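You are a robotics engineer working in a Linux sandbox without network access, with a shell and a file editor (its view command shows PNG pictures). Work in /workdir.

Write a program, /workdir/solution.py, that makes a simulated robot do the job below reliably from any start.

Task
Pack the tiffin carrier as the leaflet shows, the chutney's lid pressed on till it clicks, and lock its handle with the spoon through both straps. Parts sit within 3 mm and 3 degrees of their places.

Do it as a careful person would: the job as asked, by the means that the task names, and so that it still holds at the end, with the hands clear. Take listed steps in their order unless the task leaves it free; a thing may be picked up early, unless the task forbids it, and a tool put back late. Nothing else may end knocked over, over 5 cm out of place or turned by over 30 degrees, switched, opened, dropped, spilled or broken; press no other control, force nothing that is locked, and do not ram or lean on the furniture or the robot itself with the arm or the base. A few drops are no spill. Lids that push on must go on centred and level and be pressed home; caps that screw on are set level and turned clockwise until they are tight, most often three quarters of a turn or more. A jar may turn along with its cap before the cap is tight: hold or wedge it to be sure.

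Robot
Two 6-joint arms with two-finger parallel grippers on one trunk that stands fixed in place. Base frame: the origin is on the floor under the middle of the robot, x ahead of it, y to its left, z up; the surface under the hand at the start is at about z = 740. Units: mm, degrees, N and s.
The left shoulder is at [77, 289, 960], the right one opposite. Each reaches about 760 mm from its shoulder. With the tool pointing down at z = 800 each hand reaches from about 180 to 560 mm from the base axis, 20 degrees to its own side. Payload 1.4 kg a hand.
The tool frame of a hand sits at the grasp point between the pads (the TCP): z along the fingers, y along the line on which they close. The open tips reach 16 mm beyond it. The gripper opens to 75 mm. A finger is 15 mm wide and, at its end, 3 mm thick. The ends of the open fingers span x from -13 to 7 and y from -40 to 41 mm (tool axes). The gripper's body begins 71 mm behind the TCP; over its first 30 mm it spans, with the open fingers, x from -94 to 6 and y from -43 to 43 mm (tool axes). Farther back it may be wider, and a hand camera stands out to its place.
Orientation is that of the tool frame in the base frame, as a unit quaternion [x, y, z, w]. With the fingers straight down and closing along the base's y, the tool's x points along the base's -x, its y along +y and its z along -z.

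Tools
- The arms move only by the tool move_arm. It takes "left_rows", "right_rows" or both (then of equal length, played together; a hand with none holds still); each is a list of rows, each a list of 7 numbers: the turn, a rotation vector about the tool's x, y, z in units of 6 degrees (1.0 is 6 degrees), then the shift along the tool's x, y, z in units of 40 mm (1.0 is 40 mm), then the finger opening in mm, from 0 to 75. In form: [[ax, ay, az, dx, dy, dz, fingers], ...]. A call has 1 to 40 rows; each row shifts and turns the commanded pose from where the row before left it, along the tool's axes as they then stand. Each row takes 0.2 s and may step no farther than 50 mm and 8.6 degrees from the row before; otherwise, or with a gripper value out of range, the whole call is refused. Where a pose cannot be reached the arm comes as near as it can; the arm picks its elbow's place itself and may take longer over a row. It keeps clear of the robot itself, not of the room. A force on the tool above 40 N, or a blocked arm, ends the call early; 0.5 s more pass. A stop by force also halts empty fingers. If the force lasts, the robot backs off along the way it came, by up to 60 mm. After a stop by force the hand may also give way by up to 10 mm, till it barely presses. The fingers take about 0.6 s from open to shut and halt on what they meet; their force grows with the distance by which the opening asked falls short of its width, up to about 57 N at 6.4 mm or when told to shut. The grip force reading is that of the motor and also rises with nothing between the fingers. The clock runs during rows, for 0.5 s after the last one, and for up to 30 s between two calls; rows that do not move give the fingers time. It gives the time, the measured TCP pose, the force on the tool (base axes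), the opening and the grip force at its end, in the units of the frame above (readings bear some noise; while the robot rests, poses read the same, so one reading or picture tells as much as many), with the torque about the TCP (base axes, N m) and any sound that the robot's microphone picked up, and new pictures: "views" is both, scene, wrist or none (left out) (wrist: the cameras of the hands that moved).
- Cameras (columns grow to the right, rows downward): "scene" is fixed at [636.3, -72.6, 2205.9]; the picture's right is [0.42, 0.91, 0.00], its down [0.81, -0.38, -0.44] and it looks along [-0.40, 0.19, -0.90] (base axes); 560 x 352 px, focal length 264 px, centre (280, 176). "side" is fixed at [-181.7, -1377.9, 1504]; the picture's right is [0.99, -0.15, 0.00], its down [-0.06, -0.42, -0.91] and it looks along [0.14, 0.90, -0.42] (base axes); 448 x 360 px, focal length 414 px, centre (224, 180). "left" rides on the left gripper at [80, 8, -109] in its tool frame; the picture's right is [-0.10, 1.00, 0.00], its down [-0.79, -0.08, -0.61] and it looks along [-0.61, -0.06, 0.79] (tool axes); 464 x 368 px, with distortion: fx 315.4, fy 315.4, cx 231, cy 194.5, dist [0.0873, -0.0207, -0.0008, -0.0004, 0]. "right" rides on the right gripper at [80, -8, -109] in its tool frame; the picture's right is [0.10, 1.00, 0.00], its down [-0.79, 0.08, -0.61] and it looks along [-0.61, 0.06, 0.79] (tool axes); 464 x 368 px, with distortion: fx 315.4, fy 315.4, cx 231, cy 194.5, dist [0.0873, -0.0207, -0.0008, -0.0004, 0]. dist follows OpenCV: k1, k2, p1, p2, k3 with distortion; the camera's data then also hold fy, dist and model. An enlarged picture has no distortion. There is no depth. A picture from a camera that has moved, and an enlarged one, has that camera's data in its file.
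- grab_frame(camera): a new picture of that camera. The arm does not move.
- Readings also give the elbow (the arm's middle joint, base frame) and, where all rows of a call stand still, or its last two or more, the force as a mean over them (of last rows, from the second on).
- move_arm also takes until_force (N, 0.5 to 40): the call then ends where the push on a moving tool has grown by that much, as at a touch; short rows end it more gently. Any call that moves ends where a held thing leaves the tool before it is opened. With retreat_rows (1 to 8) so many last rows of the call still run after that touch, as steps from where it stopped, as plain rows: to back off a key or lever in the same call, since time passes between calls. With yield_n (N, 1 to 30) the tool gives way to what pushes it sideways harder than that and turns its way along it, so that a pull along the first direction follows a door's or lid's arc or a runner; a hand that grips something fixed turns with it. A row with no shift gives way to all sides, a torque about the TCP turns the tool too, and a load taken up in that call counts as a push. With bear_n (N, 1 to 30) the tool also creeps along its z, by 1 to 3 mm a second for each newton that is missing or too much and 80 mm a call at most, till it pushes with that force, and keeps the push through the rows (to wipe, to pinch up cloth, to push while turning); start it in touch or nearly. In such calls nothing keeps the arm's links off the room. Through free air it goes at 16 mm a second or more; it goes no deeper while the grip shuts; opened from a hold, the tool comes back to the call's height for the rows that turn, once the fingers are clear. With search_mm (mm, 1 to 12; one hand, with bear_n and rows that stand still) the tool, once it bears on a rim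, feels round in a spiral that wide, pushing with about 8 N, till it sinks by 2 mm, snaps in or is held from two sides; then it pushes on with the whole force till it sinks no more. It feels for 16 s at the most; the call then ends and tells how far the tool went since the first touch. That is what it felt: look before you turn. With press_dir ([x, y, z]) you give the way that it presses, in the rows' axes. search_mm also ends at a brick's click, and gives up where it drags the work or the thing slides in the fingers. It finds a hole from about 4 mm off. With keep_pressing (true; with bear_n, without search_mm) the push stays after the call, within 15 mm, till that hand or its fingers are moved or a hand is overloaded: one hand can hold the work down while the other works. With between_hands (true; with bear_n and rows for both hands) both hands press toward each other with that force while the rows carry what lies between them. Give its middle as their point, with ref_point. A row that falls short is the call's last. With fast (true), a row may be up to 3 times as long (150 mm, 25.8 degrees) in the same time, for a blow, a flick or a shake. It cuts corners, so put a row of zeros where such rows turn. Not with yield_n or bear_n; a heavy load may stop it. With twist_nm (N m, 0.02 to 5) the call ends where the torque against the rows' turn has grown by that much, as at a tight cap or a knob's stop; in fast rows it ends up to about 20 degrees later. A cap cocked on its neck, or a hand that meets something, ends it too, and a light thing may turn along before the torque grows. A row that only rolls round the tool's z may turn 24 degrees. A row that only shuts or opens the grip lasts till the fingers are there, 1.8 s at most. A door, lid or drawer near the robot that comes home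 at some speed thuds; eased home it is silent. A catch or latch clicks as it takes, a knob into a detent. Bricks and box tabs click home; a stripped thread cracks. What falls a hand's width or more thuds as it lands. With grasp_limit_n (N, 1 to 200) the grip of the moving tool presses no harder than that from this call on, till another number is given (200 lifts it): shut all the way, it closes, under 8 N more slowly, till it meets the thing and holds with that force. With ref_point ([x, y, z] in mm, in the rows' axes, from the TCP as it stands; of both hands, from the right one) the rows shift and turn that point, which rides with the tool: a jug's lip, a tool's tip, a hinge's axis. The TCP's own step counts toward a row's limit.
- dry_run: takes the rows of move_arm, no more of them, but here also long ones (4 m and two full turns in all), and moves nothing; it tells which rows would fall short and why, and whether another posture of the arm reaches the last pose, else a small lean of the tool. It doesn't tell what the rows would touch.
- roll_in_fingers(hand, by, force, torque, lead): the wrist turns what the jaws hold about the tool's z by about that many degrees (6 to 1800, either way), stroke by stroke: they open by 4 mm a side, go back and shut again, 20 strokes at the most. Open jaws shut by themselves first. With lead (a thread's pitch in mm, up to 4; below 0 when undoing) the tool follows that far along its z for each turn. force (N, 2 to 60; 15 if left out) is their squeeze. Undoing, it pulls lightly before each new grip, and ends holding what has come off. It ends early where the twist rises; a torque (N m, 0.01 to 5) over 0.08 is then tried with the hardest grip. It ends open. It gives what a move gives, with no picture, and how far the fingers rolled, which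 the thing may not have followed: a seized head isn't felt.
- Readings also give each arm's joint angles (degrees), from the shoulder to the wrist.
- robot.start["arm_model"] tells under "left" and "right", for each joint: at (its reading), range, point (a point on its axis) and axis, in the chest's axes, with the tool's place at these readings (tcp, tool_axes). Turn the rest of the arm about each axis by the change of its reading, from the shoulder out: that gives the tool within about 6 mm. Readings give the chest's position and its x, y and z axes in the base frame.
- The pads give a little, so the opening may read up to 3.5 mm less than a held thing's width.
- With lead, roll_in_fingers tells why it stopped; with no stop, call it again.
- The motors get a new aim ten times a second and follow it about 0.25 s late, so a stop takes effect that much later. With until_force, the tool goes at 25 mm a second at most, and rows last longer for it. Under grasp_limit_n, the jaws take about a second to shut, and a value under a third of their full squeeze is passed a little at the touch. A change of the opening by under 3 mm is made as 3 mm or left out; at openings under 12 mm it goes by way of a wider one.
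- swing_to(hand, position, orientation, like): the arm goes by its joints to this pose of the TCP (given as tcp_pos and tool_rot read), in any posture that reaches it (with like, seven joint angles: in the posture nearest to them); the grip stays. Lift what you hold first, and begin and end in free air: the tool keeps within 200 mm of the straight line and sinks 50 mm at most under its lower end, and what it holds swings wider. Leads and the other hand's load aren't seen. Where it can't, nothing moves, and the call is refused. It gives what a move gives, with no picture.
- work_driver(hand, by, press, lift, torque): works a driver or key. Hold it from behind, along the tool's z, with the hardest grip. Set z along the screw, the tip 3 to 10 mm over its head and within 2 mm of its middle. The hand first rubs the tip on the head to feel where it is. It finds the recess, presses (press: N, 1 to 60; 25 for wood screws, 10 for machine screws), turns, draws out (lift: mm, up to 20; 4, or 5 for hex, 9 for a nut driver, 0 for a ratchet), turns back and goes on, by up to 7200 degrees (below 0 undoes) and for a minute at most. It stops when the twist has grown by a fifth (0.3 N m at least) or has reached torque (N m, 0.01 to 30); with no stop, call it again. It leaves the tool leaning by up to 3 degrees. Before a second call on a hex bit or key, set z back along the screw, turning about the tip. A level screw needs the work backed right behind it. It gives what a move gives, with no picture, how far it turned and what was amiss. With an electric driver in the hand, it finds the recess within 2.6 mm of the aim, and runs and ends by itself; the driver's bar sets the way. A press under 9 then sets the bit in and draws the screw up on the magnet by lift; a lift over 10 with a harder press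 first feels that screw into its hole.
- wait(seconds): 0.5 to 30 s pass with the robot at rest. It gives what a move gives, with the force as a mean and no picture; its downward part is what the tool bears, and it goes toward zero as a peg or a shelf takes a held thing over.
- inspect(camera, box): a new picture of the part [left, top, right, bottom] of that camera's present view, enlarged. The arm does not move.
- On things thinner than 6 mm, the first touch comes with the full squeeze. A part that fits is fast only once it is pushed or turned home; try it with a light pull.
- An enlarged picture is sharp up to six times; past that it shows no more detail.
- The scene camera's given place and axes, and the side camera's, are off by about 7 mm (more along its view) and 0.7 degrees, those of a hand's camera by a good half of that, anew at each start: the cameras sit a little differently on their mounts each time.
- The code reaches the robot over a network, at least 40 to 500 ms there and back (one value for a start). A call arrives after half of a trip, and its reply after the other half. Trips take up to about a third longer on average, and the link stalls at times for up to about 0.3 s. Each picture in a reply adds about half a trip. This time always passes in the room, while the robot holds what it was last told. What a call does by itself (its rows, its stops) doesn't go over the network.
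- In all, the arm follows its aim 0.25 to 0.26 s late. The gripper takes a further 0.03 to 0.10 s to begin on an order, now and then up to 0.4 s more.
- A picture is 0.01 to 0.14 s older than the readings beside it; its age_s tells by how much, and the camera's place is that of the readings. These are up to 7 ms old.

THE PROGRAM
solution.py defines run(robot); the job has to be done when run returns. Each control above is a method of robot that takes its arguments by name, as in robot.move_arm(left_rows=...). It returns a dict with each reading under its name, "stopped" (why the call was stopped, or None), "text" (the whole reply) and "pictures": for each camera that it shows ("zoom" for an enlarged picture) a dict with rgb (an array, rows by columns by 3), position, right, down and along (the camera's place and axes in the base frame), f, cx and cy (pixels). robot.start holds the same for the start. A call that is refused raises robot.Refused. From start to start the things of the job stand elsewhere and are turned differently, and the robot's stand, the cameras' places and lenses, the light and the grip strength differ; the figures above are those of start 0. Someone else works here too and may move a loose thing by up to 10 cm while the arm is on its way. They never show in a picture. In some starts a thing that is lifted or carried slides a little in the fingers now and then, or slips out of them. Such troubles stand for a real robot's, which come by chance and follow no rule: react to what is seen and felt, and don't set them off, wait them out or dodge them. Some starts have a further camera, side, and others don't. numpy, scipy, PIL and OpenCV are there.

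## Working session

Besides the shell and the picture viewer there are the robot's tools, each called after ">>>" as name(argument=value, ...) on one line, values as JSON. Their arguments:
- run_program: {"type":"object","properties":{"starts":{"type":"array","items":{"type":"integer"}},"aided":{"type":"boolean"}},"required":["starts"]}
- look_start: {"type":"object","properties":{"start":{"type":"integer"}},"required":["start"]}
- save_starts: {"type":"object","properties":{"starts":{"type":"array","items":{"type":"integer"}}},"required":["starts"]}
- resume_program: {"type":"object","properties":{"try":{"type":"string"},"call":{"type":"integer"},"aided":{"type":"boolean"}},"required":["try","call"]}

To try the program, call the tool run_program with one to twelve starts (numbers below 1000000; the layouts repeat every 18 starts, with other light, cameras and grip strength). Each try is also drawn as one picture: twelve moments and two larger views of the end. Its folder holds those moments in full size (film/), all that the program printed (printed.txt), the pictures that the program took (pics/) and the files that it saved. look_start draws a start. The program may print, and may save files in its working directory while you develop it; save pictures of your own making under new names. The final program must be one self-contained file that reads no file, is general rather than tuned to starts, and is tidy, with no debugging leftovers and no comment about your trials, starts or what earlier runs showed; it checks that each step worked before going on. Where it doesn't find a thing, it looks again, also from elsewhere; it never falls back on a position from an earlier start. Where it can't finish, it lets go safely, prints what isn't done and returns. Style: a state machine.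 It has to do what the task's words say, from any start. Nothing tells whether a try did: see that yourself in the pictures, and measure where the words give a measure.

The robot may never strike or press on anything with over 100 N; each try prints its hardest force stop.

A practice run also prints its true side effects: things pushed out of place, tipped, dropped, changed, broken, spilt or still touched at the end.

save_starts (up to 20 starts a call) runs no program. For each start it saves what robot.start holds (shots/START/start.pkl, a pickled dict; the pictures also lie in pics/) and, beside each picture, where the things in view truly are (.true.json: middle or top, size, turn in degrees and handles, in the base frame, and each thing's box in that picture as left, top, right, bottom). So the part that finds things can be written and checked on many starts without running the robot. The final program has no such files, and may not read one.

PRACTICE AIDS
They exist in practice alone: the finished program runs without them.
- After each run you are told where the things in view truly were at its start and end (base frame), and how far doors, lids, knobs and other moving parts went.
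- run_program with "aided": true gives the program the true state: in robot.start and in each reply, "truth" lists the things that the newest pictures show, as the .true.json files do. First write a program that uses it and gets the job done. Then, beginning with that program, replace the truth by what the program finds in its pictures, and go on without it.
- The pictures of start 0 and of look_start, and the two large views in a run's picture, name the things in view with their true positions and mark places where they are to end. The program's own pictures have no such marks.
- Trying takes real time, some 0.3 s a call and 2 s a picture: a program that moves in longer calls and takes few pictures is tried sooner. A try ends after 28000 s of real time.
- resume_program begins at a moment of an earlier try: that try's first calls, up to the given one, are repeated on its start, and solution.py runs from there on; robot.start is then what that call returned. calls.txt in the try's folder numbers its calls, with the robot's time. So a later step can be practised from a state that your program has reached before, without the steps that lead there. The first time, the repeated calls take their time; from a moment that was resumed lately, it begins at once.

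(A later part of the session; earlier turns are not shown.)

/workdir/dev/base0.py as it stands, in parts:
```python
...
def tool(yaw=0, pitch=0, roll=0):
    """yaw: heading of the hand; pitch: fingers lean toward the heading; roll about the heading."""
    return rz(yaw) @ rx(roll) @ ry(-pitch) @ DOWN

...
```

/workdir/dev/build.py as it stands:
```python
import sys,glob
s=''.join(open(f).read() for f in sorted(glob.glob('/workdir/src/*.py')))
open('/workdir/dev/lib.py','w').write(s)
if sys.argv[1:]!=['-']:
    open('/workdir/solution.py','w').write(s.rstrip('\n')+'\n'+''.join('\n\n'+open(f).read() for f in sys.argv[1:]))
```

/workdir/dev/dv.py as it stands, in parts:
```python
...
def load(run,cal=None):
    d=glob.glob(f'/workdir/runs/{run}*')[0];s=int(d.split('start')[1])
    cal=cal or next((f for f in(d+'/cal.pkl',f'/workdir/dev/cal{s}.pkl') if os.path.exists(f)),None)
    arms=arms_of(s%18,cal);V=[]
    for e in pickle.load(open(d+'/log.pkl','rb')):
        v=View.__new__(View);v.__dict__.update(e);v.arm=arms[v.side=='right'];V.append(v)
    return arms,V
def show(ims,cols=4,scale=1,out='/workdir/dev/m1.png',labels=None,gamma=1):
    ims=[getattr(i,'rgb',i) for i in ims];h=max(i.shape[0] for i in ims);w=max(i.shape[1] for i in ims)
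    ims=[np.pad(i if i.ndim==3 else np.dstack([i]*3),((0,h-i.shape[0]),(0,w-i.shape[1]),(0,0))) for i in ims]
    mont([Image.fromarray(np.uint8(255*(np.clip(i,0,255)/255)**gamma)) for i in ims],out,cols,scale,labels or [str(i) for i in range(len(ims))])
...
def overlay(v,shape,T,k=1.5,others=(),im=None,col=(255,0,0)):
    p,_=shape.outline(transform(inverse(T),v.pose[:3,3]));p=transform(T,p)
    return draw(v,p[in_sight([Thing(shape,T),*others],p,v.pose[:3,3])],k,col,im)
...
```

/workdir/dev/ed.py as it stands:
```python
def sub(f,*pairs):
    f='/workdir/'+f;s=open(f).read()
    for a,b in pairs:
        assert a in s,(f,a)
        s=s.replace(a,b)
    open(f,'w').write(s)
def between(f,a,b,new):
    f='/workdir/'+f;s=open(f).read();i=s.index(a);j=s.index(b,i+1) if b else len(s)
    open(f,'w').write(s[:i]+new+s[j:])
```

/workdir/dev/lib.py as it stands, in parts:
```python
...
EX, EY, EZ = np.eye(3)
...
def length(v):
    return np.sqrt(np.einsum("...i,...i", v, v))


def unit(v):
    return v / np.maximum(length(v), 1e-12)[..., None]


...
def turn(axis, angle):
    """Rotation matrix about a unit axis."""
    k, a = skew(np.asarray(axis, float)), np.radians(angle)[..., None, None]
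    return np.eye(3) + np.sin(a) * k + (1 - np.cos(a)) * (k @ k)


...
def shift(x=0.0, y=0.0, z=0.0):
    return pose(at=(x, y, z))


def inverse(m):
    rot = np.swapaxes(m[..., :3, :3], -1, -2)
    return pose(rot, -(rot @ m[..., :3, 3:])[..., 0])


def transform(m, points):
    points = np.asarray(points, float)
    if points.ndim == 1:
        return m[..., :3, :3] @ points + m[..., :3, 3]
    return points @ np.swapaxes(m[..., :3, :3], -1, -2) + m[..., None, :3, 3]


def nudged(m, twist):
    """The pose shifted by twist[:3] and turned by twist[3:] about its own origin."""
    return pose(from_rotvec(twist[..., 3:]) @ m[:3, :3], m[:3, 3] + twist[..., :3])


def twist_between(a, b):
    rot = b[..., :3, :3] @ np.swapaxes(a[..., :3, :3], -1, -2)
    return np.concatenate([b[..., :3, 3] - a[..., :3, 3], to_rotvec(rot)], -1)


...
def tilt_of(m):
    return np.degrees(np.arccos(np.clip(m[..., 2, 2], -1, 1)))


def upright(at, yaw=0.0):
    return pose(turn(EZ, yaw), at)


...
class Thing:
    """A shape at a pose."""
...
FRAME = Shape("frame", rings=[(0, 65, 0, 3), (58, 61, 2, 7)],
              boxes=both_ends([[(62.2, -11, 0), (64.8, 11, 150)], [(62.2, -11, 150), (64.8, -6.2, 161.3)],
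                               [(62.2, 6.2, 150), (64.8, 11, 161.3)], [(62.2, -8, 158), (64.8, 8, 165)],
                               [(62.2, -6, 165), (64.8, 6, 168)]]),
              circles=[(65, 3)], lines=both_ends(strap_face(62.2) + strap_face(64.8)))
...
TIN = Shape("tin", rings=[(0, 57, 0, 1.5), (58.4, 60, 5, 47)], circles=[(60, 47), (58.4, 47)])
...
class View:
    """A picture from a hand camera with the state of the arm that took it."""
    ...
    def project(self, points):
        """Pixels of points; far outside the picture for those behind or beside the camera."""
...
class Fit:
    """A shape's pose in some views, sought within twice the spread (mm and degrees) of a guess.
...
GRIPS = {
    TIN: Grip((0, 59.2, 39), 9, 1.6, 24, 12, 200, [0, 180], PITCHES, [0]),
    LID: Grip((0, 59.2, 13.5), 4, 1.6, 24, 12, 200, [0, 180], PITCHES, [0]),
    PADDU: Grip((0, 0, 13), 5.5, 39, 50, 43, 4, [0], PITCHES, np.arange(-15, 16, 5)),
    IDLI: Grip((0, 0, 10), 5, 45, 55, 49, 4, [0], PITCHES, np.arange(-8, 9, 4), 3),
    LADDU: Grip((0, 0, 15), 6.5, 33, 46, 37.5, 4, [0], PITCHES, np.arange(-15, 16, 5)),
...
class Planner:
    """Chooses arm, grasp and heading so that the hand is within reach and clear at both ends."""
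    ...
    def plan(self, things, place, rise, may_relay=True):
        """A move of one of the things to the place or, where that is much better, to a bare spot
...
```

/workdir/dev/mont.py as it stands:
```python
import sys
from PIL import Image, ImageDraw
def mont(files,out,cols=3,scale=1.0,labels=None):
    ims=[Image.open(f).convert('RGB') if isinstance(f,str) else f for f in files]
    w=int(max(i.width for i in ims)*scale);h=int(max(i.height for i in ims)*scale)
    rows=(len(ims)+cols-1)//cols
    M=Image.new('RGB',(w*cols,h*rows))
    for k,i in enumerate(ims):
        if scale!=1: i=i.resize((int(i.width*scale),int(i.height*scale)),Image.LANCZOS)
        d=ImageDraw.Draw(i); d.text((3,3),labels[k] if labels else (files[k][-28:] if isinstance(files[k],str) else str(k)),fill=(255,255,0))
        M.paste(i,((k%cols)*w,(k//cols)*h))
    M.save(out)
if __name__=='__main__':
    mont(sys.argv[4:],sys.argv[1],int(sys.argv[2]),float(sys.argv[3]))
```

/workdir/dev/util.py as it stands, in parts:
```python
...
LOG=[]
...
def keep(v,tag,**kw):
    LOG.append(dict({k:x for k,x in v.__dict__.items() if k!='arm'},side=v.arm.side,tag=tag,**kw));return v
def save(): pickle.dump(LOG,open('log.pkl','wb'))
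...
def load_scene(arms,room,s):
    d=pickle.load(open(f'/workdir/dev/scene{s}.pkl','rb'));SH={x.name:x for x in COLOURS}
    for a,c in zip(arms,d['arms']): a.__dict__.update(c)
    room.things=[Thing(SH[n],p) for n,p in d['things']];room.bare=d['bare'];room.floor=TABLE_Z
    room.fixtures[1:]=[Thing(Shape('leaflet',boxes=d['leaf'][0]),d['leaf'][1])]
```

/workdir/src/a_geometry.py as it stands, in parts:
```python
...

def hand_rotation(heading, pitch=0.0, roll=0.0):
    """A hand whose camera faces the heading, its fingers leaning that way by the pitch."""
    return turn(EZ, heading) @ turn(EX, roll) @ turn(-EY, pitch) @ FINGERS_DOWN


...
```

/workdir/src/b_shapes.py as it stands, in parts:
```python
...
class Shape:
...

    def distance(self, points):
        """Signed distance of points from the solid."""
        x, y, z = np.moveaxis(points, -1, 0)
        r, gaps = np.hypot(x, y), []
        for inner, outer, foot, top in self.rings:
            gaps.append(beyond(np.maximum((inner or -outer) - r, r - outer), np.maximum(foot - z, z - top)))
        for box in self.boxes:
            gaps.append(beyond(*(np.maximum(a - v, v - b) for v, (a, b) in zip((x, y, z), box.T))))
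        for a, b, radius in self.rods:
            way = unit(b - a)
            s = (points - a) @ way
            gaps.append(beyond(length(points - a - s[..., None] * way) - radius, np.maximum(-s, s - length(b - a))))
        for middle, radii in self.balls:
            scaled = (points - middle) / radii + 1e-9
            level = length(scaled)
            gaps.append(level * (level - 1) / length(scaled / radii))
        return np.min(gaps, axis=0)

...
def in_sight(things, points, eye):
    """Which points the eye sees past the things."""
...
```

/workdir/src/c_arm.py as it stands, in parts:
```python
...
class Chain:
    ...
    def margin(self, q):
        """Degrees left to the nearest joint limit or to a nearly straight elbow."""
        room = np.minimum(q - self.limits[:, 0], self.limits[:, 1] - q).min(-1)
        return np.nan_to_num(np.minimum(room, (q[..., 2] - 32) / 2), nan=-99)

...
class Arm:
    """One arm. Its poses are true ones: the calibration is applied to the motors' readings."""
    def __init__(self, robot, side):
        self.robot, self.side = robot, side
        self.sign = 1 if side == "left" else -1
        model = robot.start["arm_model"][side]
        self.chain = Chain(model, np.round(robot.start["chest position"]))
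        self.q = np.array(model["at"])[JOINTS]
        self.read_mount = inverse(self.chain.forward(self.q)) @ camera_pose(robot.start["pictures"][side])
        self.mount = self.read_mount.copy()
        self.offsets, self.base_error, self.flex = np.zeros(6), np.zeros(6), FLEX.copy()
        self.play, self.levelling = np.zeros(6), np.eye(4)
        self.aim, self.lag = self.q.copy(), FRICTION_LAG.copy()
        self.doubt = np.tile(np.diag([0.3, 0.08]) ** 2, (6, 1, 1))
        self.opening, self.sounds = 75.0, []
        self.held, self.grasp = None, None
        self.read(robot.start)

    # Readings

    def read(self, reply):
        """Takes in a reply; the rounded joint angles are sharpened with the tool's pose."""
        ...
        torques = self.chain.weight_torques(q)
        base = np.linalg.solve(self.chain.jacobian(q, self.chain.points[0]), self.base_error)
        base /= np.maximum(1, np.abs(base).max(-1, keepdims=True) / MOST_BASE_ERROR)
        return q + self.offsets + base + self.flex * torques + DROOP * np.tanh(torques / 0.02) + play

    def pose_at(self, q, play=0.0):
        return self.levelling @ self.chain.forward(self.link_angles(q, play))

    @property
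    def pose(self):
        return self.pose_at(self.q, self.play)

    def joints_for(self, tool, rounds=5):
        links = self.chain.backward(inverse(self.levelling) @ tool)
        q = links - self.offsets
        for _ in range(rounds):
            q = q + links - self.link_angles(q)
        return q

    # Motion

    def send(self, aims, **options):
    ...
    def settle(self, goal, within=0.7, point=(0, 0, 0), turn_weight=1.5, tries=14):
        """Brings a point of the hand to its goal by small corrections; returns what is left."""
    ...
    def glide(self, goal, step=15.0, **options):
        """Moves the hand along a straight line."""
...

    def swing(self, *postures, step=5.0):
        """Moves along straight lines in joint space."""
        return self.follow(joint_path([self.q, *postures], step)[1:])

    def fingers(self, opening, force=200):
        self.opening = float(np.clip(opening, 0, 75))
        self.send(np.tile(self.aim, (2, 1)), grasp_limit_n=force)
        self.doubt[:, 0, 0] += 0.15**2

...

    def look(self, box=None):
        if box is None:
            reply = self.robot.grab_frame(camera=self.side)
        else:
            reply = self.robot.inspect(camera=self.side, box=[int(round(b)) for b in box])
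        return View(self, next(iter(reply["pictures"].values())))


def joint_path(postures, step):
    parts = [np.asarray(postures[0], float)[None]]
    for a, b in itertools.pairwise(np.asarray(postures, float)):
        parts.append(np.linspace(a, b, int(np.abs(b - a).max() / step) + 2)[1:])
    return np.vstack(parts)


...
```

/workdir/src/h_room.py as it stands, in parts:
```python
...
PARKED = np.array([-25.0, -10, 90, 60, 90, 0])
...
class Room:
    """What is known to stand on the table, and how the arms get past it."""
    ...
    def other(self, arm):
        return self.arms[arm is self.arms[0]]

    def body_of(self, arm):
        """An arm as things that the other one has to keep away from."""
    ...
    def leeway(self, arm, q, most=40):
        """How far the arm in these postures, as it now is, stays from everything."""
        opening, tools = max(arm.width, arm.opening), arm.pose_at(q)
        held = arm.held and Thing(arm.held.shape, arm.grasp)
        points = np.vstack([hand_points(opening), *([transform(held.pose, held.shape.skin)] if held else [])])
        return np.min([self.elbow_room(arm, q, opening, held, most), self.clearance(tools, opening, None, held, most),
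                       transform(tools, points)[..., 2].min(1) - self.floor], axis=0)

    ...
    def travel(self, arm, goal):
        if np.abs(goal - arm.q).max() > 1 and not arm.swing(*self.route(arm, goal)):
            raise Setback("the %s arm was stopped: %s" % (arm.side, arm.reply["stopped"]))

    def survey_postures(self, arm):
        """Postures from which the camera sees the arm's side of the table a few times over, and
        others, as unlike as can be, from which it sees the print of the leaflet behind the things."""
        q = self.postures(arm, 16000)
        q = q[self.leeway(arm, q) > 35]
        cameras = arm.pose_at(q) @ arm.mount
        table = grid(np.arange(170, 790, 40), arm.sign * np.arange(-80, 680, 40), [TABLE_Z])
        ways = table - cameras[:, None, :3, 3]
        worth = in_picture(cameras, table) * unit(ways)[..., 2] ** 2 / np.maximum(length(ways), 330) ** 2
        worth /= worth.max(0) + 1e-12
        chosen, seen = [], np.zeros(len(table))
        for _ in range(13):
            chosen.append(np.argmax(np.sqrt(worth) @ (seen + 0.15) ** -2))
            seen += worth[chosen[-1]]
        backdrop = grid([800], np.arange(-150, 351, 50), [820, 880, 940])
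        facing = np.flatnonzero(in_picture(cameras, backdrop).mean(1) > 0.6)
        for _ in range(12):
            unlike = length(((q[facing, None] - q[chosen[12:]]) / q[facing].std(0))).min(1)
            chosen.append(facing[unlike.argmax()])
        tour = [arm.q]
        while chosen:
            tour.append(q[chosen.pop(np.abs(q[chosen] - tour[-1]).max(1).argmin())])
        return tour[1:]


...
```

```bash
cd /workdir && python3 - <<'E'
import sys; sys.path.insert(0,'dev')
from ed import *
between('src/c_arm.py','    def look(self, box=None):','def joint_path','''    def look(self):
        return View(self, self.robot.grab_frame(camera=self.side)["pictures"][self.side])

    def look_at(self, points):
        """An enlarged picture of some points."""
        first, size = self.first_view, np.array(self.first_view.rgb.shape[1::-1])
        pixels = np.clip(first.project(transform(first.pose @ inverse(self.pose @ self.mount), points)), 0, size)
        half = size * np.clip(((np.ptp(pixels, axis=0) / 2 + 22) / size).max(), 0.09, 0.5)
        middle = np.clip((pixels.min(0) + pixels.max(0)) / 2, half, size - half)
        box = np.rint([*(middle - half), *(middle + half)]).astype(int).tolist()
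        return View(self, self.robot.inspect(camera=self.side, box=box)["pictures"]["zoom"])


''')
sub('src/c_arm.py',('''        self.read(robot.start)

''','''        self.read(robot.start)
        self.first_view = View(self, robot.start["pictures"][side])

'''),('''    def swing(self''','''    def creep(self, goal, stride, within, point=(0, 0, 0)):
        """Moves a point of the hand along a straight line, correcting it after each stride."""
        start = self.pose
        twist = twist_between(start, goal)
        for share in np.linspace(0, 1, int(length(twist[:3]) / stride) + 2)[1:]:
            self.glide(nudged(start, share * twist), step=6)
            left = self.settle(nudged(start, share * twist), within, point)
        return left

    def swing(self'''))
sub('src/b_shapes.py',('''    def distance(self, points):
        return self.shape.distance((points''','''    @property
    def skin(self):
        return transform(self.pose, self.shape.skin)

    def distance(self, points):
        return self.shape.distance((points'''))
sub('src/h_room.py',('''    def survey_postures(self, arm):''','''    def viewpoint(self, arm, points, eyes):
        """A posture, and its worth, from which the camera sees points well and not as from other eyes."""
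        middle, count = points.mean(0), 4000
        nearest = max(210, 4 * length(points - middle).max())
        ways = unit(self.rng.normal(size=(count, 3)) + 1.3 * EZ)
        ranges = nearest + self.rng.exponential(70, count)
        sideways = unit(np.cross(ways, self.rng.normal(size=(count, 3))))
        rots = np.stack([sideways, np.cross(sideways, ways), -ways], -1) @ turn(EX, -15)
        q = arm.joints_for(pose(rots, middle + ranges[:, None] * ways) @ inverse(arm.mount), rounds=3)
        worth = -ranges / 400 - 3 * (ways[:, 2] - 0.8) ** 2 - np.abs(q - arm.q).max(1) / 400
        for eye in eyes:
            worth -= 1.5 * np.clip(ways @ unit(eye - middle), 0, 1) ** 4
        index = np.flatnonzero(arm.chain.margin(q) > 3)
        index = index[np.argsort(-worth[index])[:200]]
        index = index[self.leeway(arm, q[index]) > 25][:25]
        if not len(index):
            return None, -np.inf
        hiding, some = self.things + self.body_of(self.other(arm)), points[::len(points) // 40 + 1]
        worth = worth[index] + [3 * in_sight(hiding, some, middle + ranges[i] * ways[i]).mean() for i in index]
        return q[index[worth.argmax()]], worth.max()

    def survey_postures(self, arm):'''))
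E
cat > dev/wrap.py <<'E'
_run=run
CALLS=[];FITS=[];TRACE=open('trace.txt','w')
np.set_printoptions(suppress=True,linewidth=170,precision=1)
def note(*a): print(len(CALLS),*a,file=TRACE,flush=True)
class Spy:
    def __init__(s,r): s.r=r;s.start=r.start;s.Refused=r.Refused
    def __getattr__(s,n):
        def f(**k):
            o=getattr(s.r,n)(**k);CALLS.append((n,k,{a:b for a,b in o.items() if a!='pictures'}))
            x=[l for l in o['text'].split('\n') if not l.startswith(('left','right','time','chest','taken'))]
            if o['stopped'] or x and n!='inspect': note('!!',n,o['stopped'],x)
            return o
        return f
def hook(cls,name,after):
    old=getattr(cls,name)
    def new(*a,**k):
        r=old(*a,**k);after(r,*a,**k);return r
    setattr(cls,name,new)
def _seen(v,*a,**k): v.n=len(LOG);keep(v,'',call=len(CALLS))
hook(Arm,'look',_seen);hook(Arm,'look_at',_seen)
QUIET=[0]
def _fit(r,f,shape,guess,views,spread,others=(),pivot=None):
    if QUIET[0]: return
    ns=[getattr(v,'n',-1) for v in views]
    FITS.append(dict(shape=shape.name,guess=guess,views=ns,spread=spread,others=[(t.shape.name,t.pose) for t in others],pivot=pivot,**f.__dict__))
    note('F%d'%(len(FITS)-1),shape.name,ns,f.pose[:3,3],'d',twist_between(guess,f.pose),'sup %.2f seen %.2f'%(f.support,f.seen),f.doubt)
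hook(Fit,'__init__',_fit)
hook(Arm,'settle',lambda r,a,g,*x,**k:note('settle %.1f'%r,a.side[0],g[:3,3],twist_between(g,a.pose),'F',a.force))
hook(Arm,'fingers',lambda r,a,*x,**k:note('fingers',a.side[0],x,a.width,a.reply[a.side+'_finger_force']))
def run(robot):
    try: _run(Spy(robot))
    finally: save();pickle.dump(CALLS,open('calls.pkl','wb'));pickle.dump(FITS,open('fits.pkl','wb'))
E
cat > dev/e7.py <<'E'
def run(robot):
    arms=[Arm(robot,h) for h in('left','right')];room=Room(arms);load_scene(arms,room,0);P=Planner(room)
    for a in arms: room.travel(a,PARKED)
    frame=room.things[0];frame.pose=frame.pose@upright([0,0,0],180.)
    done=[]
    for z in (3,45):
        m,_=P.plan([t for t in room.things if t.shape is TIN and t not in done],frame.pose@shift(z=z),178-z,False)
        a,t,g=m.arm,m.thing,GRIPS[TIN];b=room.other(a);done.append(t)
        oth=lambda t:[o for o in room.things if o is not t]
        a.fingers(g.approach);room.travel(a,a.joints_for(m.to_thing[0]))
        *way,hover,tool=m.to_thing;planned=t.pose
        if way: a.glide(hover)
        for share in(.45,0,0):
            f=Fit(TIN,t.pose,[a.look_at(t.skin)],[3,3,.7,0,0,0],oth(t));t.pose=f.pose
            goal=shift(*share*(hover-tool)[:3,3])@t.pose@inverse(planned)@tool
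            a.creep(goal,40,1)
        a.fingers(0,g.force)
        a.held,a.grasp=t,inverse(a.pose)@t.pose;room.things.remove(t)
        def inhand():
            t.pose=a.pose@a.grasp;v=a.look()
            f=Fit(TIN,t.pose,[v],[1.5,1.5,1.5,3,3,3],room.things,a.pose[:3,3]);a.grasp=inverse(v.hand)@f.pose;t.pose=f.pose
            return v
        inhand()
        a.glide(shift(z=25)@a.pose,step=6);inhand()
        for p in m.to_thing[-2::-1]: a.glide(p)
        room.travel(a,a.joints_for(m.to_place[0]))
        *way,hover,tool=m.to_place
        if way: a.glide(hover)
        v=inhand()
        f=Fit(FRAME,frame.pose,[v],[2,2,.7,0,0,1],oth(frame)+[t])
        place=tool@inverse(m.grasp)
        q,w=room.viewpoint(b,frame.skin,[v.pose[:3,3]]);room.travel(b,q)
        for h in (172,150,100,z+12,z+5,z):
            a.creep(shift(z=h-z)@place@inverse(a.grasp),25,.8,a.grasp[:3,3])
            v=inhand();w=b.look_at(frame.skin)
            Fit(TIN,t.pose,[w],[2,2,2,2,2,0],room.things)
            for vs in([v],[w]): Fit(FRAME,frame.pose,vs,[2,2,.7,0,0,1],oth(frame)+[t])
        a.fingers(g.release);a.held=None;room.things.append(t)
        for p in m.to_place[-2::-1]: a.glide(p)
        vs=[a.look_at(t.skin),b.look_at(frame.skin)]
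        t.pose=Fit(TIN,t.pose,vs,[2,2,2,2,2,0],oth(t)).pose
        frame.pose=Fit(FRAME,frame.pose,vs,[2,2,.7,0,0,1],oth(frame)).pose
        note('tin in frame',transform(inverse(frame.pose),t.pose[:3,3]),tilt_of(t.pose))
        room.travel(b,PARKED)
E
python3 dev/build.py dev/util.py dev/e7.py dev/wrap.py
```

```text
(no output)
```

>>> run_program(starts=[0])

```text
start 0: the program crashed; ended at 54 s after 29 calls; force stops 0; side effects: tf tin1 is still touched; picture: runs/014_start0/film.png
truly, at the start (base frame, mm): carrier frame middle [400.0, 45.0, 824.0], turned -77.0 degrees; tiffin tin middle [242.0, 222.0, 763.0], turned 77.0 degrees; tiffin tin middle [258.0, 403.0, 763.0], turned 105.0 degrees; tiffin tin middle [424.0, 420.0, 763.0], turned 96.0 degrees; shallow tiffin lid middle [396.0, 254.0, 748.0], turned 90.0 degrees; fried paddu dumpling middle [223.0, -103.0, 757.0], turned -90.0 degrees; fried paddu dumpling middle [301.0, -208.0, 757.0], turned -8.0 degrees; fried paddu dumpling middle [393.0, -349.0, 753.0], turned -135.0 degrees; fried paddu dumpling middle [550.0, -273.0, 753.0], turned 15.0 degrees; small idli middle [297.0, -79.0, 754.0], turned 14.0 degrees; small idli middle [204.0, -273.0, 754.0], turned 3.0 degrees; small idli middle [391.0, -93.0, 754.0], turned -115.0 degrees; boondi laddu middle [376.0, -195.0, 759.0], turned 169.0 degrees; boondi laddu middle [503.0, -190.0, 755.0], turned 53.0 degrees; chutney cup middle [225.0, 79.0, 754.0], turned 62.0 degrees; carrier handle middle [558.0, 207.0, 763.0], turned 84.0 degrees
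truly, at the end (base frame, mm): carrier frame middle [400.0, 45.0, 824.0], turned -77.0 degrees; tiffin tin middle [242.0, 222.0, 763.0], turned 77.0 degrees; tiffin tin middle [405.0, 37.0, 937.0], turned -143.0 degrees; tiffin tin middle [424.0, 420.0, 763.0], turned 96.0 degrees; shallow tiffin lid middle [396.0, 254.0, 748.0], turned 90.0 degrees; fried paddu dumpling middle [223.0, -103.0, 757.0], turned -90.0 degrees; fried paddu dumpling middle [301.0, -208.0, 757.0], turned -8.0 degrees; fried paddu dumpling middle [393.0, -349.0, 753.0], turned -135.0 degrees; fried paddu dumpling middle [550.0, -273.0, 753.0], turned 15.0 degrees; small idli middle [297.0, -79.0, 754.0], turned 14.0 degrees; small idli middle [204.0, -273.0, 754.0], turned 3.0 degrees; small idli middle [391.0, -93.0, 754.0], turned -115.0 degrees; boondi laddu middle [376.0, -195.0, 759.0], turned 169.0 degrees; boondi laddu middle [503.0, -190.0, 755.0], turned 53.0 degrees; chutney cup middle [225.0, 79.0, 754.0], turned 62.0 degrees; carrier handle middle [558.0, 207.0, 763.0], turned 84.0 degrees
Traceback (most recent call last):
  File "solution.py", line 1473, in run
    try: _run(Spy(robot))
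         ~~~~^^^^^^^^^^^^
  File "solution.py", line 1430, in run
    a.creep(shift(z=h-z)@place@inverse(a.grasp),25,.8,a.grasp[:3,3])
    ~~~~~~~^^^^^^^^^^^^^^^^^^^^^^^^^^^^^^^^^^^^^^^^^^^^^^^^^^^^^^^^^
  File "solution.py", line 546, in creep
    self.glide(nudged(start, share * twist), step=6)
    ~~~~~~~~~~^^^^^^^^^^^^^^^^^^^^^^^^^^^^^^^^^^^^^^
  File "solution.py", line 536, in glide
    raise Setback("the %s arm cannot reach there" % self.side)
<run_path>.Setback: the left arm cannot reach there
```

```bash
cd /workdir && cat runs/014_start0/trace.txt; cat >> dev/dv.py <<'E'
def rundir(run): return glob.glob(f'/workdir/runs/{run}*')[0]
def fits(run): return pickle.load(open(rundir(run)+'/fits.pkl','rb'))
ALLSH={s.name:s for s in vars(lib).values() if isinstance(s,Shape)}
E
cat > dev/sf.py <<'E'
"""sf.py RUN F3 F5 12 ... [-cN] : shows fits (overlay) and plain views"""
from dv import *
run=sys.argv[1];arms,V=load(run);F=fits(run);ims=[];lab=[];cols=3;k=1.2;gam=.7
for a in sys.argv[2:]:
    if a[:2]=='-c': cols=int(a[2:])
    elif a[:2]=='-k': k=float(a[2:])
    elif a[:2]=='-g': gam=float(a[2:])
for a in sys.argv[2:]:
    if a[0]=='F':
        f=F[int(a[1:])]
        for n in f['views']: ims.append(overlay(V[n],ALLSH[f['shape']],f['pose'],k,[Thing(ALLSH[s],p) for s,p in f['others'] if s in ALLSH]));lab.append(f'{a} v{n}')
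    elif a[0]!='-': ims.append(cv2.resize(V[int(a)].rgb,None,fx=k,fy=k,interpolation=cv2.INTER_CUBIC));lab.append(a)
show(ims,min(cols,len(ims)),labels=lab,gamma=gam)
E
cd dev; python3 sf.py 014 F0 F2 F3 F4 F5 F6
```

```text
3 fingers l (24,) 24.1 0.1
5 F0 tin [0] [259.1 405.5 739.6] d [-0.2  0.8 -0.1 -0.  -0.   0. ] sup 0.97 seen 0.66 [0.1 0.1 0.2 0.  0.  0. ]
8 settle 0.4 l [319.2 403.6 813.5] [ 0.  -0.  -0.3 -0.2 -0.4  0.1] F [ 1.5  0.6 -1.9]
9 F1 tin [1] [258.9 405.  739.6] d [-0.2 -0.5  0.1  0.   0.  -0. ] sup 0.99 seen 0.54 [0.1 0.1 0.2 0.  0.  0. ]
11 settle 0.9 l [318.6 406.5 784.5] [-0.5 -0.3  0.6 -0.2  0.   0.3] F [ 1.   0.6 -0.5]
12 F2 tin [2] [258.5 405.7 739. ] d [-0.5  0.6 -0.6 -0.  -0.   0. ] sup 0.95 seen 0.46 [0.1 0.2 0.2 0.  0.  0. ]
13 settle 0.6 l [318.1 407.1 783.9] [ 0.5  0.3  0.1  0.1 -0.   0.1] F [-1.3 -0.4  1.6]
14 fingers l (0, 200) 2.7 56.9
15 F3 tin [3] [257.4 408.9 740.3] d [-1.1  3.2  1.3 -0.7  1.  -2.9] sup 1.00 seen 0.33 [0.4 1.4 0.9 0.4 0.4 1.4]
17 F4 tin [4] [256.6 408.1 764. ] d [-0.3 -0.1  0.5 -0.1  0.6  0. ] sup 1.00 seen 0.32 [0.4 1.4 0.9 0.4 0.4 1.4]
21 F5 tin [5] [400.8  44.6 919.6] d [-0.7  1.7  1.4  0.4 -1.   1. ] sup 0.98 seen 0.32 [0.4 1.4 1.  0.4 0.4 1.4]
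21 F6 frame [5] [401.1  45.2 739.9] d [ 0.4 -0.3  0.  -0.  -0.   0. ] sup 1.00 seen 0.03 [0.5 0.8 0.7 0.  0.  1. ]
24 settle 0.4 l [354.8  60.8 960.7] [-0.3 -0.4  0.3  0.2  0.2  0.1] F [-2.5  1.6 -2.1]
26 settle 0.4 l [368.5  75.2 959.3] [ 0.2  0.3 -0.3 -0.4 -0.  -0.1] F [-1.7  1.6 -1.9]
29 settle 0.5 l [382.1  89.6 957.9] [ 0.5 -0.2 -0.1  0.1 -0.   0. ] F [ 0.7 -1.1 -1.6]
```

View /workdir/dev/m1.png

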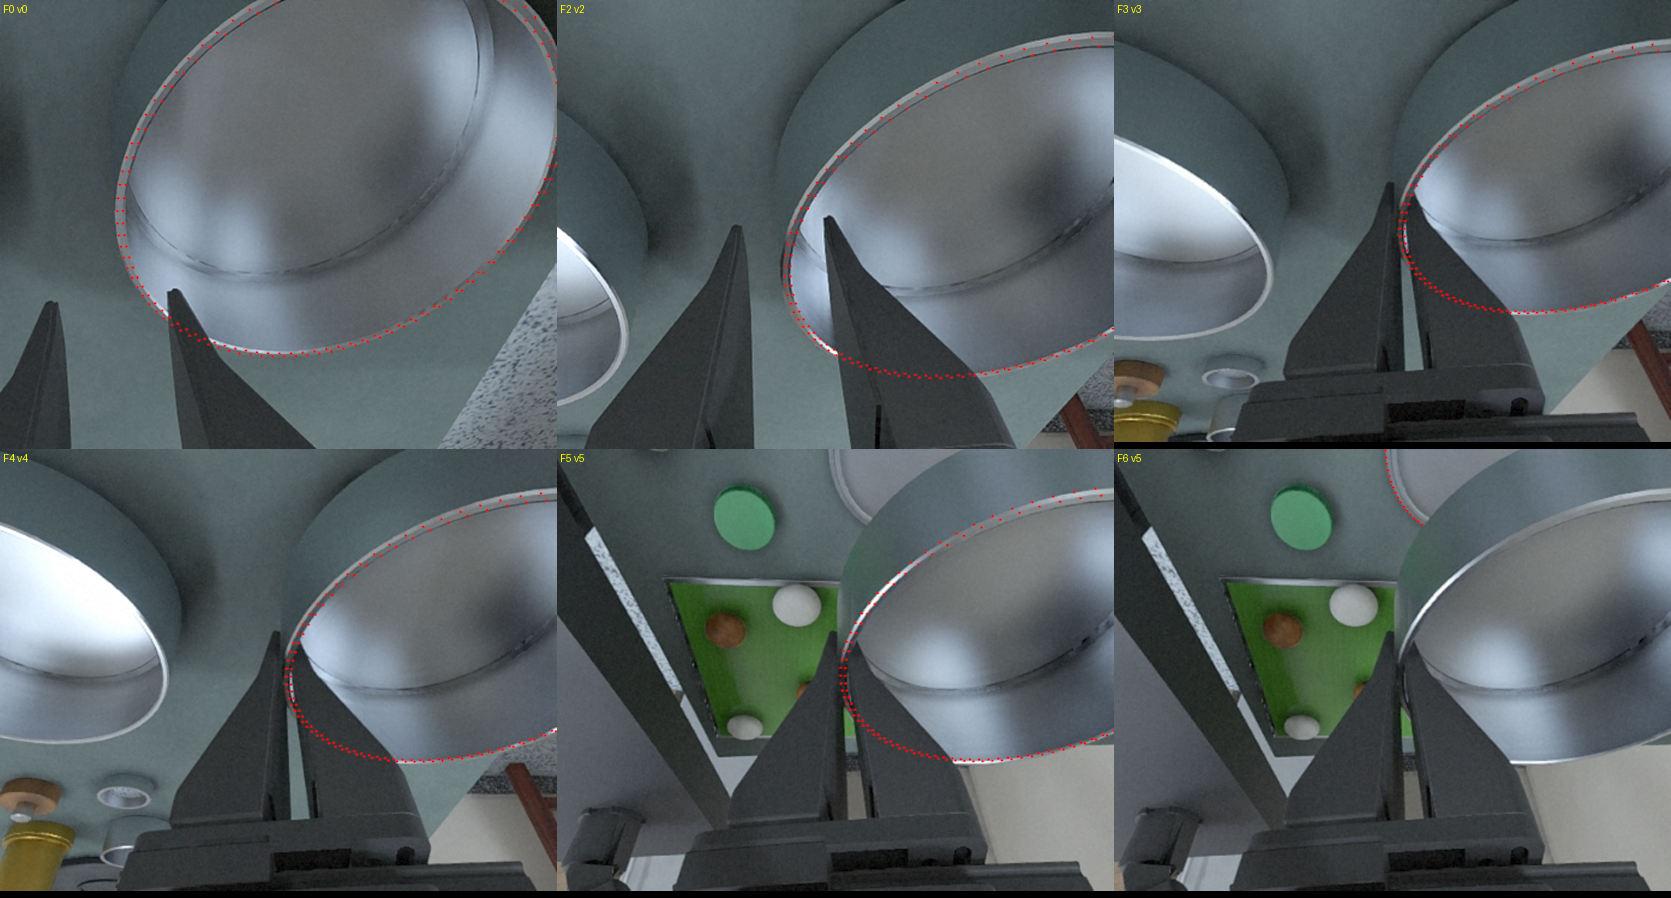

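```bash
cd /workdir && python3 - <<'E'
import sys; sys.path.insert(0,'dev')
from ed import *
sub('src/a_geometry.py',('''def hand_rotation(''','''def turned_like(at, other):
    """The pose turned about its own z axis to where it is nearest to another."""
    rot = at[:3, :3].T @ other[:3, :3]
    return at @ upright(np.zeros(3), np.degrees(np.arctan2(rot[1, 0] - rot[0, 1], rot[0, 0] + rot[1, 1])))


def hand_rotation('''))
sub('dev/e7.py',('a.creep(shift(z=h-z)@place@','a.creep(shift(z=h-z)@turned_like(place,tool@a.grasp)@'))
E
python3 dev/build.py dev/util.py dev/e7.py dev/wrap.py
```

```text
(no output)
```

>>> run_program(starts=[0])

```text
start 0: the program ran to its end; ended at 321 s after 252 calls; force stops 0; side effects: none; picture: runs/015_start0/film.png
truly, at the start (base frame, mm): carrier frame middle [400.0, 45.0, 824.0], turned -77.0 degrees; tiffin tin middle [242.0, 222.0, 763.0], turned 77.0 degrees; tiffin tin middle [258.0, 403.0, 763.0], turned 105.0 degrees; tiffin tin middle [424.0, 420.0, 763.0], turned 96.0 degrees; shallow tiffin lid middle [396.0, 254.0, 748.0], turned 90.0 degrees; fried paddu dumpling middle [223.0, -103.0, 757.0], turned -90.0 degrees; fried paddu dumpling middle [301.0, -208.0, 757.0], turned -8.0 degrees; fried paddu dumpling middle [393.0, -349.0, 753.0], turned -135.0 degrees; fried paddu dumpling middle [550.0, -273.0, 753.0], turned 15.0 degrees; small idli middle [297.0, -79.0, 754.0], turned 14.0 degrees; small idli middle [204.0, -273.0, 754.0], turned 3.0 degrees; small idli middle [391.0, -93.0, 754.0], turned -115.0 degrees; boondi laddu middle [376.0, -195.0, 759.0], turned 169.0 degrees; boondi laddu middle [503.0, -190.0, 755.0], turned 53.0 degrees; chutney cup middle [225.0, 79.0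, 754.0], turned 62.0 degrees; carrier handle middle [558.0, 207.0, 763.0], turned 84.0 degrees
truly, at the end (base frame, mm): carrier frame middle [398.0, 60.0, 824.0], turned -66.0 degrees; tiffin tin middle [242.0, 222.0, 763.0], turned 77.0 degrees; tiffin tin middle [398.0, 61.0, 767.0], turned -70.0 degrees; tiffin tin middle [402.0, 59.0, 814.0], turned 71.0 degrees; shallow tiffin lid middle [396.0, 254.0, 748.0], turned 90.0 degrees; fried paddu dumpling middle [223.0, -103.0, 757.0], turned -90.0 degrees; fried paddu dumpling middle [301.0, -208.0, 757.0], turned -8.0 degrees; fried paddu dumpling middle [393.0, -349.0, 753.0], turned -135.0 degrees; fried paddu dumpling middle [550.0, -273.0, 753.0], turned 15.0 degrees; small idli middle [297.0, -79.0, 754.0], turned 14.0 degrees; small idli middle [204.0, -273.0, 754.0], turned 3.0 degrees; small idli middle [391.0, -93.0, 754.0], turned -115.0 degrees; boondi laddu middle [376.0, -195.0, 759.0], turned 169.0 degrees; boondi laddu middle [503.0, -190.0, 755.0], turned 53.0 degrees; chutney cup middle [225.0, 79.0, 754.0], turned 62.0 degrees; carrier handle middle [558.0, 207.0, 763.0], turned 84.0 degrees
```

```bash
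cd /workdir && tail -n +13 runs/015_start0/trace.txt | sed 's/  */ /g;s/\[ /[/g' | cut -c1-130
```

```text
32 settle 0.9 l [342.9 50.5 958.7] [-0.6 0.2 -0.6 0.2 -0. 0. ] F [2.4 -1.8 -0.4]
33 F7 tin [6] [401. 47.1 911.6] d [0.9 1.1 0.4 1. -1.2 0.2] sup 1.00 seen 0.32 [0.4 1.3 1. 0.4 0.4 1.4]
34 F8 tin [7] [400.5 46.6 914.2] d [-0.5 -0.5 2.6 -2. 2.5 -0. ] sup 1.00 seen 0.08 [1.9 2. 1.5 1.1 1.2 0. ]
34 F9 frame [6] [401. 43.7 740.5] d [0.4 -1.9 0.6 0. -0. -1.1] sup 0.82 seen 0.08 [0.3 0.7 0.6 0. 0. 0.4]
34 F10 frame [7] [401.8 47.3 739.9] d [1.2 1.8 0. 0. -0. -0.1] sup 0.96 seen 0.54 [0.3 0.7 0.4 0. 0. 0.2]
38 settle 0.6 l [342.4 49.8 937.5] [-0.3 0.2 -0.2 0.1 0.2 -0.1] F [-1.5 2.2 -3.5]
39 F11 tin [8] [399.6 45.4 888.9] d [-0.7 -0.2 -0.6 -0.1 0.3 -0.1] sup 1.00 seen 0.32 [0.3 1.4 1. 0.4 0.4 1.4]
40 F12 tin [9] [399.8 45.1 892.2] d [0.2 -0.3 3.3 -2.1 1.9 0. ] sup 0.96 seen 0.43 [1.4 1.9 0.5 0.1 0.4 0. ]
40 F13 frame [8] [400.2 46.2 739.6] d [-0.4 0.6 -0.3 -0. 0. 2.3] sup 0.97 seen 0.06 [0.3 0.7 0.6 0. 0. 0.4]
40 F14 frame [9] [401.8 47.2 739.9] d [1.2 1.7 0.1 0. -0. -0.1] sup 0.95 seen 0.53 [0.3 0.7 0.4 0. 0. 0.2]
42 settle 0.2 l [342.2 49.9 912.5] [0.3 -0.2 0. 0. 0.2 0.2] F [-1. 1.6 -1.6]
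44 settle 0.3 l [342.4 50. 887.7] [0.2 -0.4 0.3 -0.1 0.2 0.2] F [0.9 -1.1 -1.6]
45 F15 tin [10] [399.1 40.9 838.8] d [-1.7 -4.4 -1.2 -2.6 1. -1.8] sup 0.98 seen 0.30 [0.4 1.4 1.1 0.5 0.4 1.4]
46 F16 tin [11] [396.5 44.6 843.3] d [-2.6 3.7 4.5 0.4 2. -0. ] sup 0.77 seen 0.95 [0.9 1.5 0.6 0.2 0.2 0. ]
46 F17 frame [10] [400.5 44.7 739.6] d [-0.2 -0.9 -0.3 0. -0. -0. ] sup 0.97 seen 0.32 [0.2 0.2 0.3 0. 0. 0.1]
46 F18 frame [11] [402. 47.3 739.9] d [1.3 1.7 -0. 0. -0. -0.3] sup 0.73 seen 0.67 [0.4 0.7 0.4 0. 0. 0.3]
47 settle 0.8 l [342.6 50.2 866.8] [0.4 -0.3 -0.2 0.1 -0.3 -0.1] F [-0.7 1.8 -1.1]
52 settle 0.9 l [342.7 50.9 845.6] [0.2 -0.8 0.4 -0.1 0. 0.2] F [-1.2 0.8 -2.1]
64 settle 1.1 l [342.7 51.5 824.4] [0.3 -0.7 -0.3 -0.4 0.1 -0. ] F [-3.6 2.9 -1.7]
75 settle 0.5 l [342.8 52.1 803.3] [-0.4 -0.1 0.2 -0.1 -0.1 0. ] F [-1.5 1.8 -1.8]
76 F19 tin [12] [399.9 45.5 755. ] d [-0.4 0.1 -0.2 -0.1 0.2 0.1] sup 1.00 seen 0.26 [0.4 1.4 1.3 0.5 0.4 1.5]
77 F20 tin [13] [398.1 50.7 759.3] d [-1.8 5.3 4.4 2.2 1.3 0. ] sup 0.85 seen 0.79 [0.6 1.2 0.7 0.3 0.3 0. ]
77 F21 frame [12] [400.8 47.7 740. ] d [0.1 2.2 0.1 0. -0. 0.3] sup 0.90 seen 0.10 [0.1 0.2 0.6 0. 0. 0.1]
77 F22 frame [13] [401.4 48.6 739.9] d [0.8 3.1 0.1 0. -0. -0.3] sup 0.67 seen 0.70 [0.4 0.7 0.4 0. 0. 0.3]
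78 settle 0.6 l [342.5 52. 796.3] [-0.1 0.1 -0.2 0.1 0.2 0. ] F [-0.8 0. 1.2]
79 F23 tin [14] [399.8 45.2 747.5] d [-0.5 -0.6 0.1 -0.1 0. -0.5] sup 1.00 seen 0.27 [0.4 1.4 1.3 0.5 0.4 1.5]
80 F24 tin [15] [398.9 49.7 750.4] d [-1. 4.5 2.9 0. 1.1 -0. ] sup 0.86 seen 0.79 [0.6 1.2 0.7 0.3 0.3 0. ]
80 F25 frame [14] [400.6 47.6 739.8] d [0. 2.1 -0.1 0. -0. 0.4] sup 0.92 seen 0.12 [0.1 0.2 0.3 0. 0. 0.2]
80 F26 frame [15] [401.3 48.9 740. ] d [0.6 3.3 0.1 0. -0. -0.3] sup 0.71 seen 0.71 [0.4 0.7 0.4 0. 0. 0.3]
81 settle 0.7 l [342.4 52.2 791.7] [-0.1 0.1 0.7 0. 0.1 0. ] F [1.3 -3.2 -0.1]
82 F27 tin [16] [400.5 47.2 743.8] d [0. 1.5 0.3 1.1 -0.5 0.4] sup 1.00 seen 0.27 [0.4 1.4 1.3 0.5 0.4 1.5]
83 F28 tin [17] [399.8 50.3 745.1] d [-0.8 3.1 1.2 -1.2 1.1 -0. ] sup 0.88 seen 0.76 [0.6 1.2 0.8 0.3 0.3 0. ]
83 F29 frame [16] [400.6 48. 739.9] d [-0. 2.4 0.1 0. -0. 0.4] sup 0.90 seen 0.10 [0.1 0.2 0.5 0. 0. 0.1]
83 F30 frame [17] [401.3 49.1 740. ] d [0.6 3.6 0.1 0. -0. -0.3] sup 0.66 seen 0.71 [0.4 0.7 0.4 0. 0. 0.3]
84 fingers l (12,) 12.6 0.1
88 F31 tin [18, 19] [398. 48.5 743.2] d [-2.5 1.3 -0.6 -1.4 1.4 0. ] sup 0.96 seen 1.30 [0.1 0.1 0.2 0.2 0.3 0. ]
88 F32 frame [18, 19] [399.9 47.1 740.9] d [-0.7 1.6 1. 0. -0. -0.2] sup 0.94 seen 0.95 [0.2 0.2 0.2 0. 0. 0.2]
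88 tin in frame [-1.8 -1.6 2.3] 1.286515068213754
90 fingers l (24,) 23.6 0.0
92 F33 tin [20] [425.8 419.5 739.8] d [1.6 -1. -0.4 0. -0. -0. ] sup 0.96 seen 0.83 [0.2 0.1 0.2 0. 0. 0. ]
94 settle 0.7 l [370.9 397. 814.4] [-0.3 -0.5 -0.5 -0.2 0.1 -0.1] F [-0.3 -0.2 -0.5]
95 F34 tin [21] [426.3 420.3 739.7] d [0.5 0.8 -0.1 0. 0. -0. ] sup 0.99 seen 0.53 [0.1 0.1 0.2 0. 0. 0. ]
100 settle 0.9 l [372.9 394.9 785.2] [-0.8 -0.4 -0.2 -0.2 0.1 -0.2] F [1.2 0.5 -1.7]
101 F35 tin [22] [426.1 419.9 739.8] d [-0.2 -0.4 0.1 0. 0. -0. ] sup 0.95 seen 0.43 [0.1 0.1 0.2 0. 0. 0. ]
102 settle 0.8 l [372.7 394.4 785.3] [-0.6 0.4 -0.2 -0. 0.1 0. ] F [-0.7 0.4 0. ]
103 fingers l (0, 200) 2.3 57.2
104 F36 tin [23] [425.1 419.2 739.9] d [-1.1 -0.7 0.2 -0.1 0.4 -0.2] sup 0.98 seen 0.34 [0.7 1.2 0.9 0.4 0.3 1.4]
106 F37 tin [24] [419.8 417.6 760.5] d [0.8 -0.2 -0.3 -0.1 -0.9 -0.1] sup 0.98 seen 0.34 [0.7 1.2 0.9 0.4 0.3 1.4]
110 F38 tin [25] [400.9 47.8 922.1] d [0.3 4.3 1.1 2.1 -1.5 2. ] sup 0.97 seen 0.34 [0.3 1.4 0.9 0.4 0.4 1.4]
110 F39 frame [25] [399.9 47.1 740.9] d [0. 0. 0. 0. 0. 0.] sup 0.00 seen 0.01 [2. 2. 0.7 0. 0. 1. ]
114 settle 0.7 l [342.2 47.7 959.4] [0.6 0.5 0.4 0.3 0.4 -0.1] F [-0.7 1. -2.5]
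115 F40 tin [26] [399.7 47.6 912.8] d [-0.8 -0.1 -0.1 0.1 0.4 -0.1] sup 0.95 seen 0.34 [0.3 1.4 0.9 0.4 0.4 1.4]
116 F41 tin [27] [399.7 46.6 913.4] d [0. -1. 0.6 -2.4 0.9 -0. ] sup 0.75 seen 0.42 [1.4 1.8 0.6 0.2 0.4 0. ]
116 F42 frame [26] [400.4 42.1 741.3] d [0.5 -5. 0.5 0. -0. -2. ] sup 0.80 seen 0.06 [0.4 0.8 0.6 0. 0. 0.5]
116 F43 frame [27] [400.1 48.7 740.4] d [0.2 1.6 -0.5 0. -0. 0.3] sup 0.92 seen 0.48 [0.4 0.6 0.5 0. 0. 0.2]
131 settle 6.8 l [342.3 47.8 937.3] [2.7 -2. 3.7 -1. -1.1 -0.2] F [1.1 -1.4 7.7]
132 F44 tin [28] [404.5 41.5 896.5] d [0.7 -2.7 0.7 -1.2 -2. -1.4] sup 1.00 seen 0.34 [0.3 1.4 0.9 0.4 0.4 1.4]
133 F45 tin [29] [401.7 42.3 899.8] d [-2.8 0.8 3.3 -1.5 1.8 -0. ] sup 0.60 seen 0.68 [0.9 1.6 0.6 0.2 0.3 0. ]
133 F46 frame [28] [399.4 41.9 741.7] d [-0.5 -5.2 0.8 -0. -0. -0.6] sup 0.82 seen 0.06 [0.4 0.9 0.6 0. 0. 0.5]
133 F47 frame [29] [400.1 48.4 740.5] d [0.2 1.2 -0.3 0. -0. 0.4] sup 0.93 seen 0.41 [0.4 0.6 0.5 0. 0. 0.2]
148 settle 6.3 l [344.3 47.1 923.6] [2.2 -2.2 3.7 -0.7 -1.1 0. ] F [-2. 2. 11.2]
163 settle 3.5 l [343.5 48.4 906.2] [1.3 -1.6 1.5 -0.7 -0.6 0. ] F [1.4 -0.3 14. ]
178 settle 2.4 l [342.8 49.7 888.8] [-1.6 -0.4 0.9 0.2 -1. -1. ] F [-4.6 -3.5 24.9]
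179 F48 tin [30] [401.2 51.9 848.3] d [1.8 6. 5.5 -4.6 -4.9 7.5] sup 0.92 seen 0.34 [0.2 1.4 1. 0.6 0.5 1.4]
180 F49 tin [31] [400.5 51.8 844.4] d [-0.7 -0.1 -3.9 3.9 -2.4 -0. ] sup 0.35 seen 0.90 [0.8 1.5 0.8 0.4 0.5 0. ]
180 F50 frame [30] [397.1 44.9 741.2] d [-2.8 -2.2 0.3 0. 0. -1.1] sup 0.46 seen 0.26 [0.3 0.2 0.4 0. 0. 0.2]
180 F51 frame [31] [400. 45.6 740.5] d [0.1 -1.5 -0.4 0. 0. 2.5] sup 0.67 seen 0.65 [0.4 0.6 0.5 0. 0. 0.3]
195 settle 13.8 l [342.7 44.9 867.5] [-7.3 6.5 -4.1 2. 2.3 0.1] F [2. -0.6 1.9]
210 settle 7.1 l [344.3 40.4 845.4] [-5. 3.1 -0.3 1.3 0.6 0.2] F [-1.9 -0.2 13.5]
211 F52 tin [32] [397.2 48.8 800. ] d [2.6 -2.7 2.9 -4.9 -2.9 1. ] sup 0.83 seen 0.29 [0.3 1.3 1.2 0.9 0.6 1.4]
212 F53 tin [33] [395.4 49.2 798.1] d [-1.8 0.4 -1.8 0.9 -1.2 0. ] sup 0.49 seen 0.76 [0.7 1.5 0.9 0.5 0.5 0. ]
212 F54 frame [32] [396.6 49.4 741.1] d [-3.3 2.3 0.2 0. 0. -0.4] sup 0.30 seen 0.10 [0.2 0.4 0.6 0. 0. 0.4]
212 F55 frame [33] [397.2 41.8 739.5] d [-2.7 -5.3 -1.4 0. 0. -0.1] sup 0.50 seen 0.69 [0.5 0.7 0.5 0. 0. 0.3]
227 settle 4.3 l [343.6 39.4 837.7] [1.7 -1.2 3.2 -0.2 -0.5 0.5] F [-5.8 2.3 21. ]
228 F56 tin [34] [402.2 43.7 795.2] d [0.1 -2.6 0.6 -3. -0.7 -0.1] sup 0.81 seen 0.29 [0.4 1.3 1.2 1. 0.7 1.4]
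229 F57 tin [35] [409. 39. 794.9] d [6.7 -4.7 -0.2 -1.6 1.4 0. ] sup 0.50 seen 0.89 [0.8 1.2 0.8 0.4 0.4 0. ]
229 F58 frame [34] [394.6 40.9 741.4] d [-5.3 -6.2 0.5 0. 0. 0.2] sup 0.32 seen 0.19 [0.2 0.3 0.6 0. 0. 0.3]
229 F59 frame [35] [402.7 49.6 741. ] d [2.8 2.4 0.1 0. 0. -0.8] sup 0.49 seen 0.66 [0.4 0.7 0.5 0. 0. 0.3]
230 !! move_arm stopped in row 4 (left hand): the held thing left the tool; the commanded pose is now the measured one ['stopped i
244 settle 1.7 l [343.8 39.6 832.4] [1. -0.9 0.5 -0.6 -0.3 0.3] F [2.5 -1.2 -0.2]
245 F60 tin [36] [402.3 51.1 790.2] d [1. 5.1 3.6 -1.6 -3.5 5.2] sup 0.68 seen 0.21 [0.5 1.3 1.4 1.2 0.9 1.4]
246 F61 tin [37] [402. 49. 791.7] d [-0.4 -2.1 1.5 -1.9 6.5 0.1] sup 0.56 seen 0.80 [0.7 1.4 0.9 0.3 0.5 0. ]
246 F62 frame [36] [401.9 44.1 740.6] d [2. -3. -0.2 -0. -0. 1.9] sup 0.67 seen 0.11 [0.2 0.2 0.6 0. 0. 0.2]
246 F63 frame [37] [400.4 48.6 741. ] d [0.5 1.5 0.1 -0. -0. 1.3] sup 0.45 seen 0.66 [0.5 0.9 0.5 0. 0. 0.3]
247 fingers l (12,) 12.1 0.0
251 F64 tin [38, 39] [406.9 55.8 785.1] d [4.6 4.7 -5.1 1.7 -0.9 0. ] sup 0.48 seen 1.25 [0.2 0.3 0.3 0.6 0.5 0. ]
251 F65 frame [38, 39] [401.1 49.7 740.2] d [1.2 2.6 -0.7 -0. -0. 1.5] sup 0.44 seen 0.95 [0.3 0.3 0.3 0. 0. 0.3]
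251 tin in frame [-4.6 6.9 44.9] 4.523386723496733
```

```bash
cd /workdir/dev; python3 sf.py 015 F12 F20 F31 F41 F45
```

```text
(no output)
```

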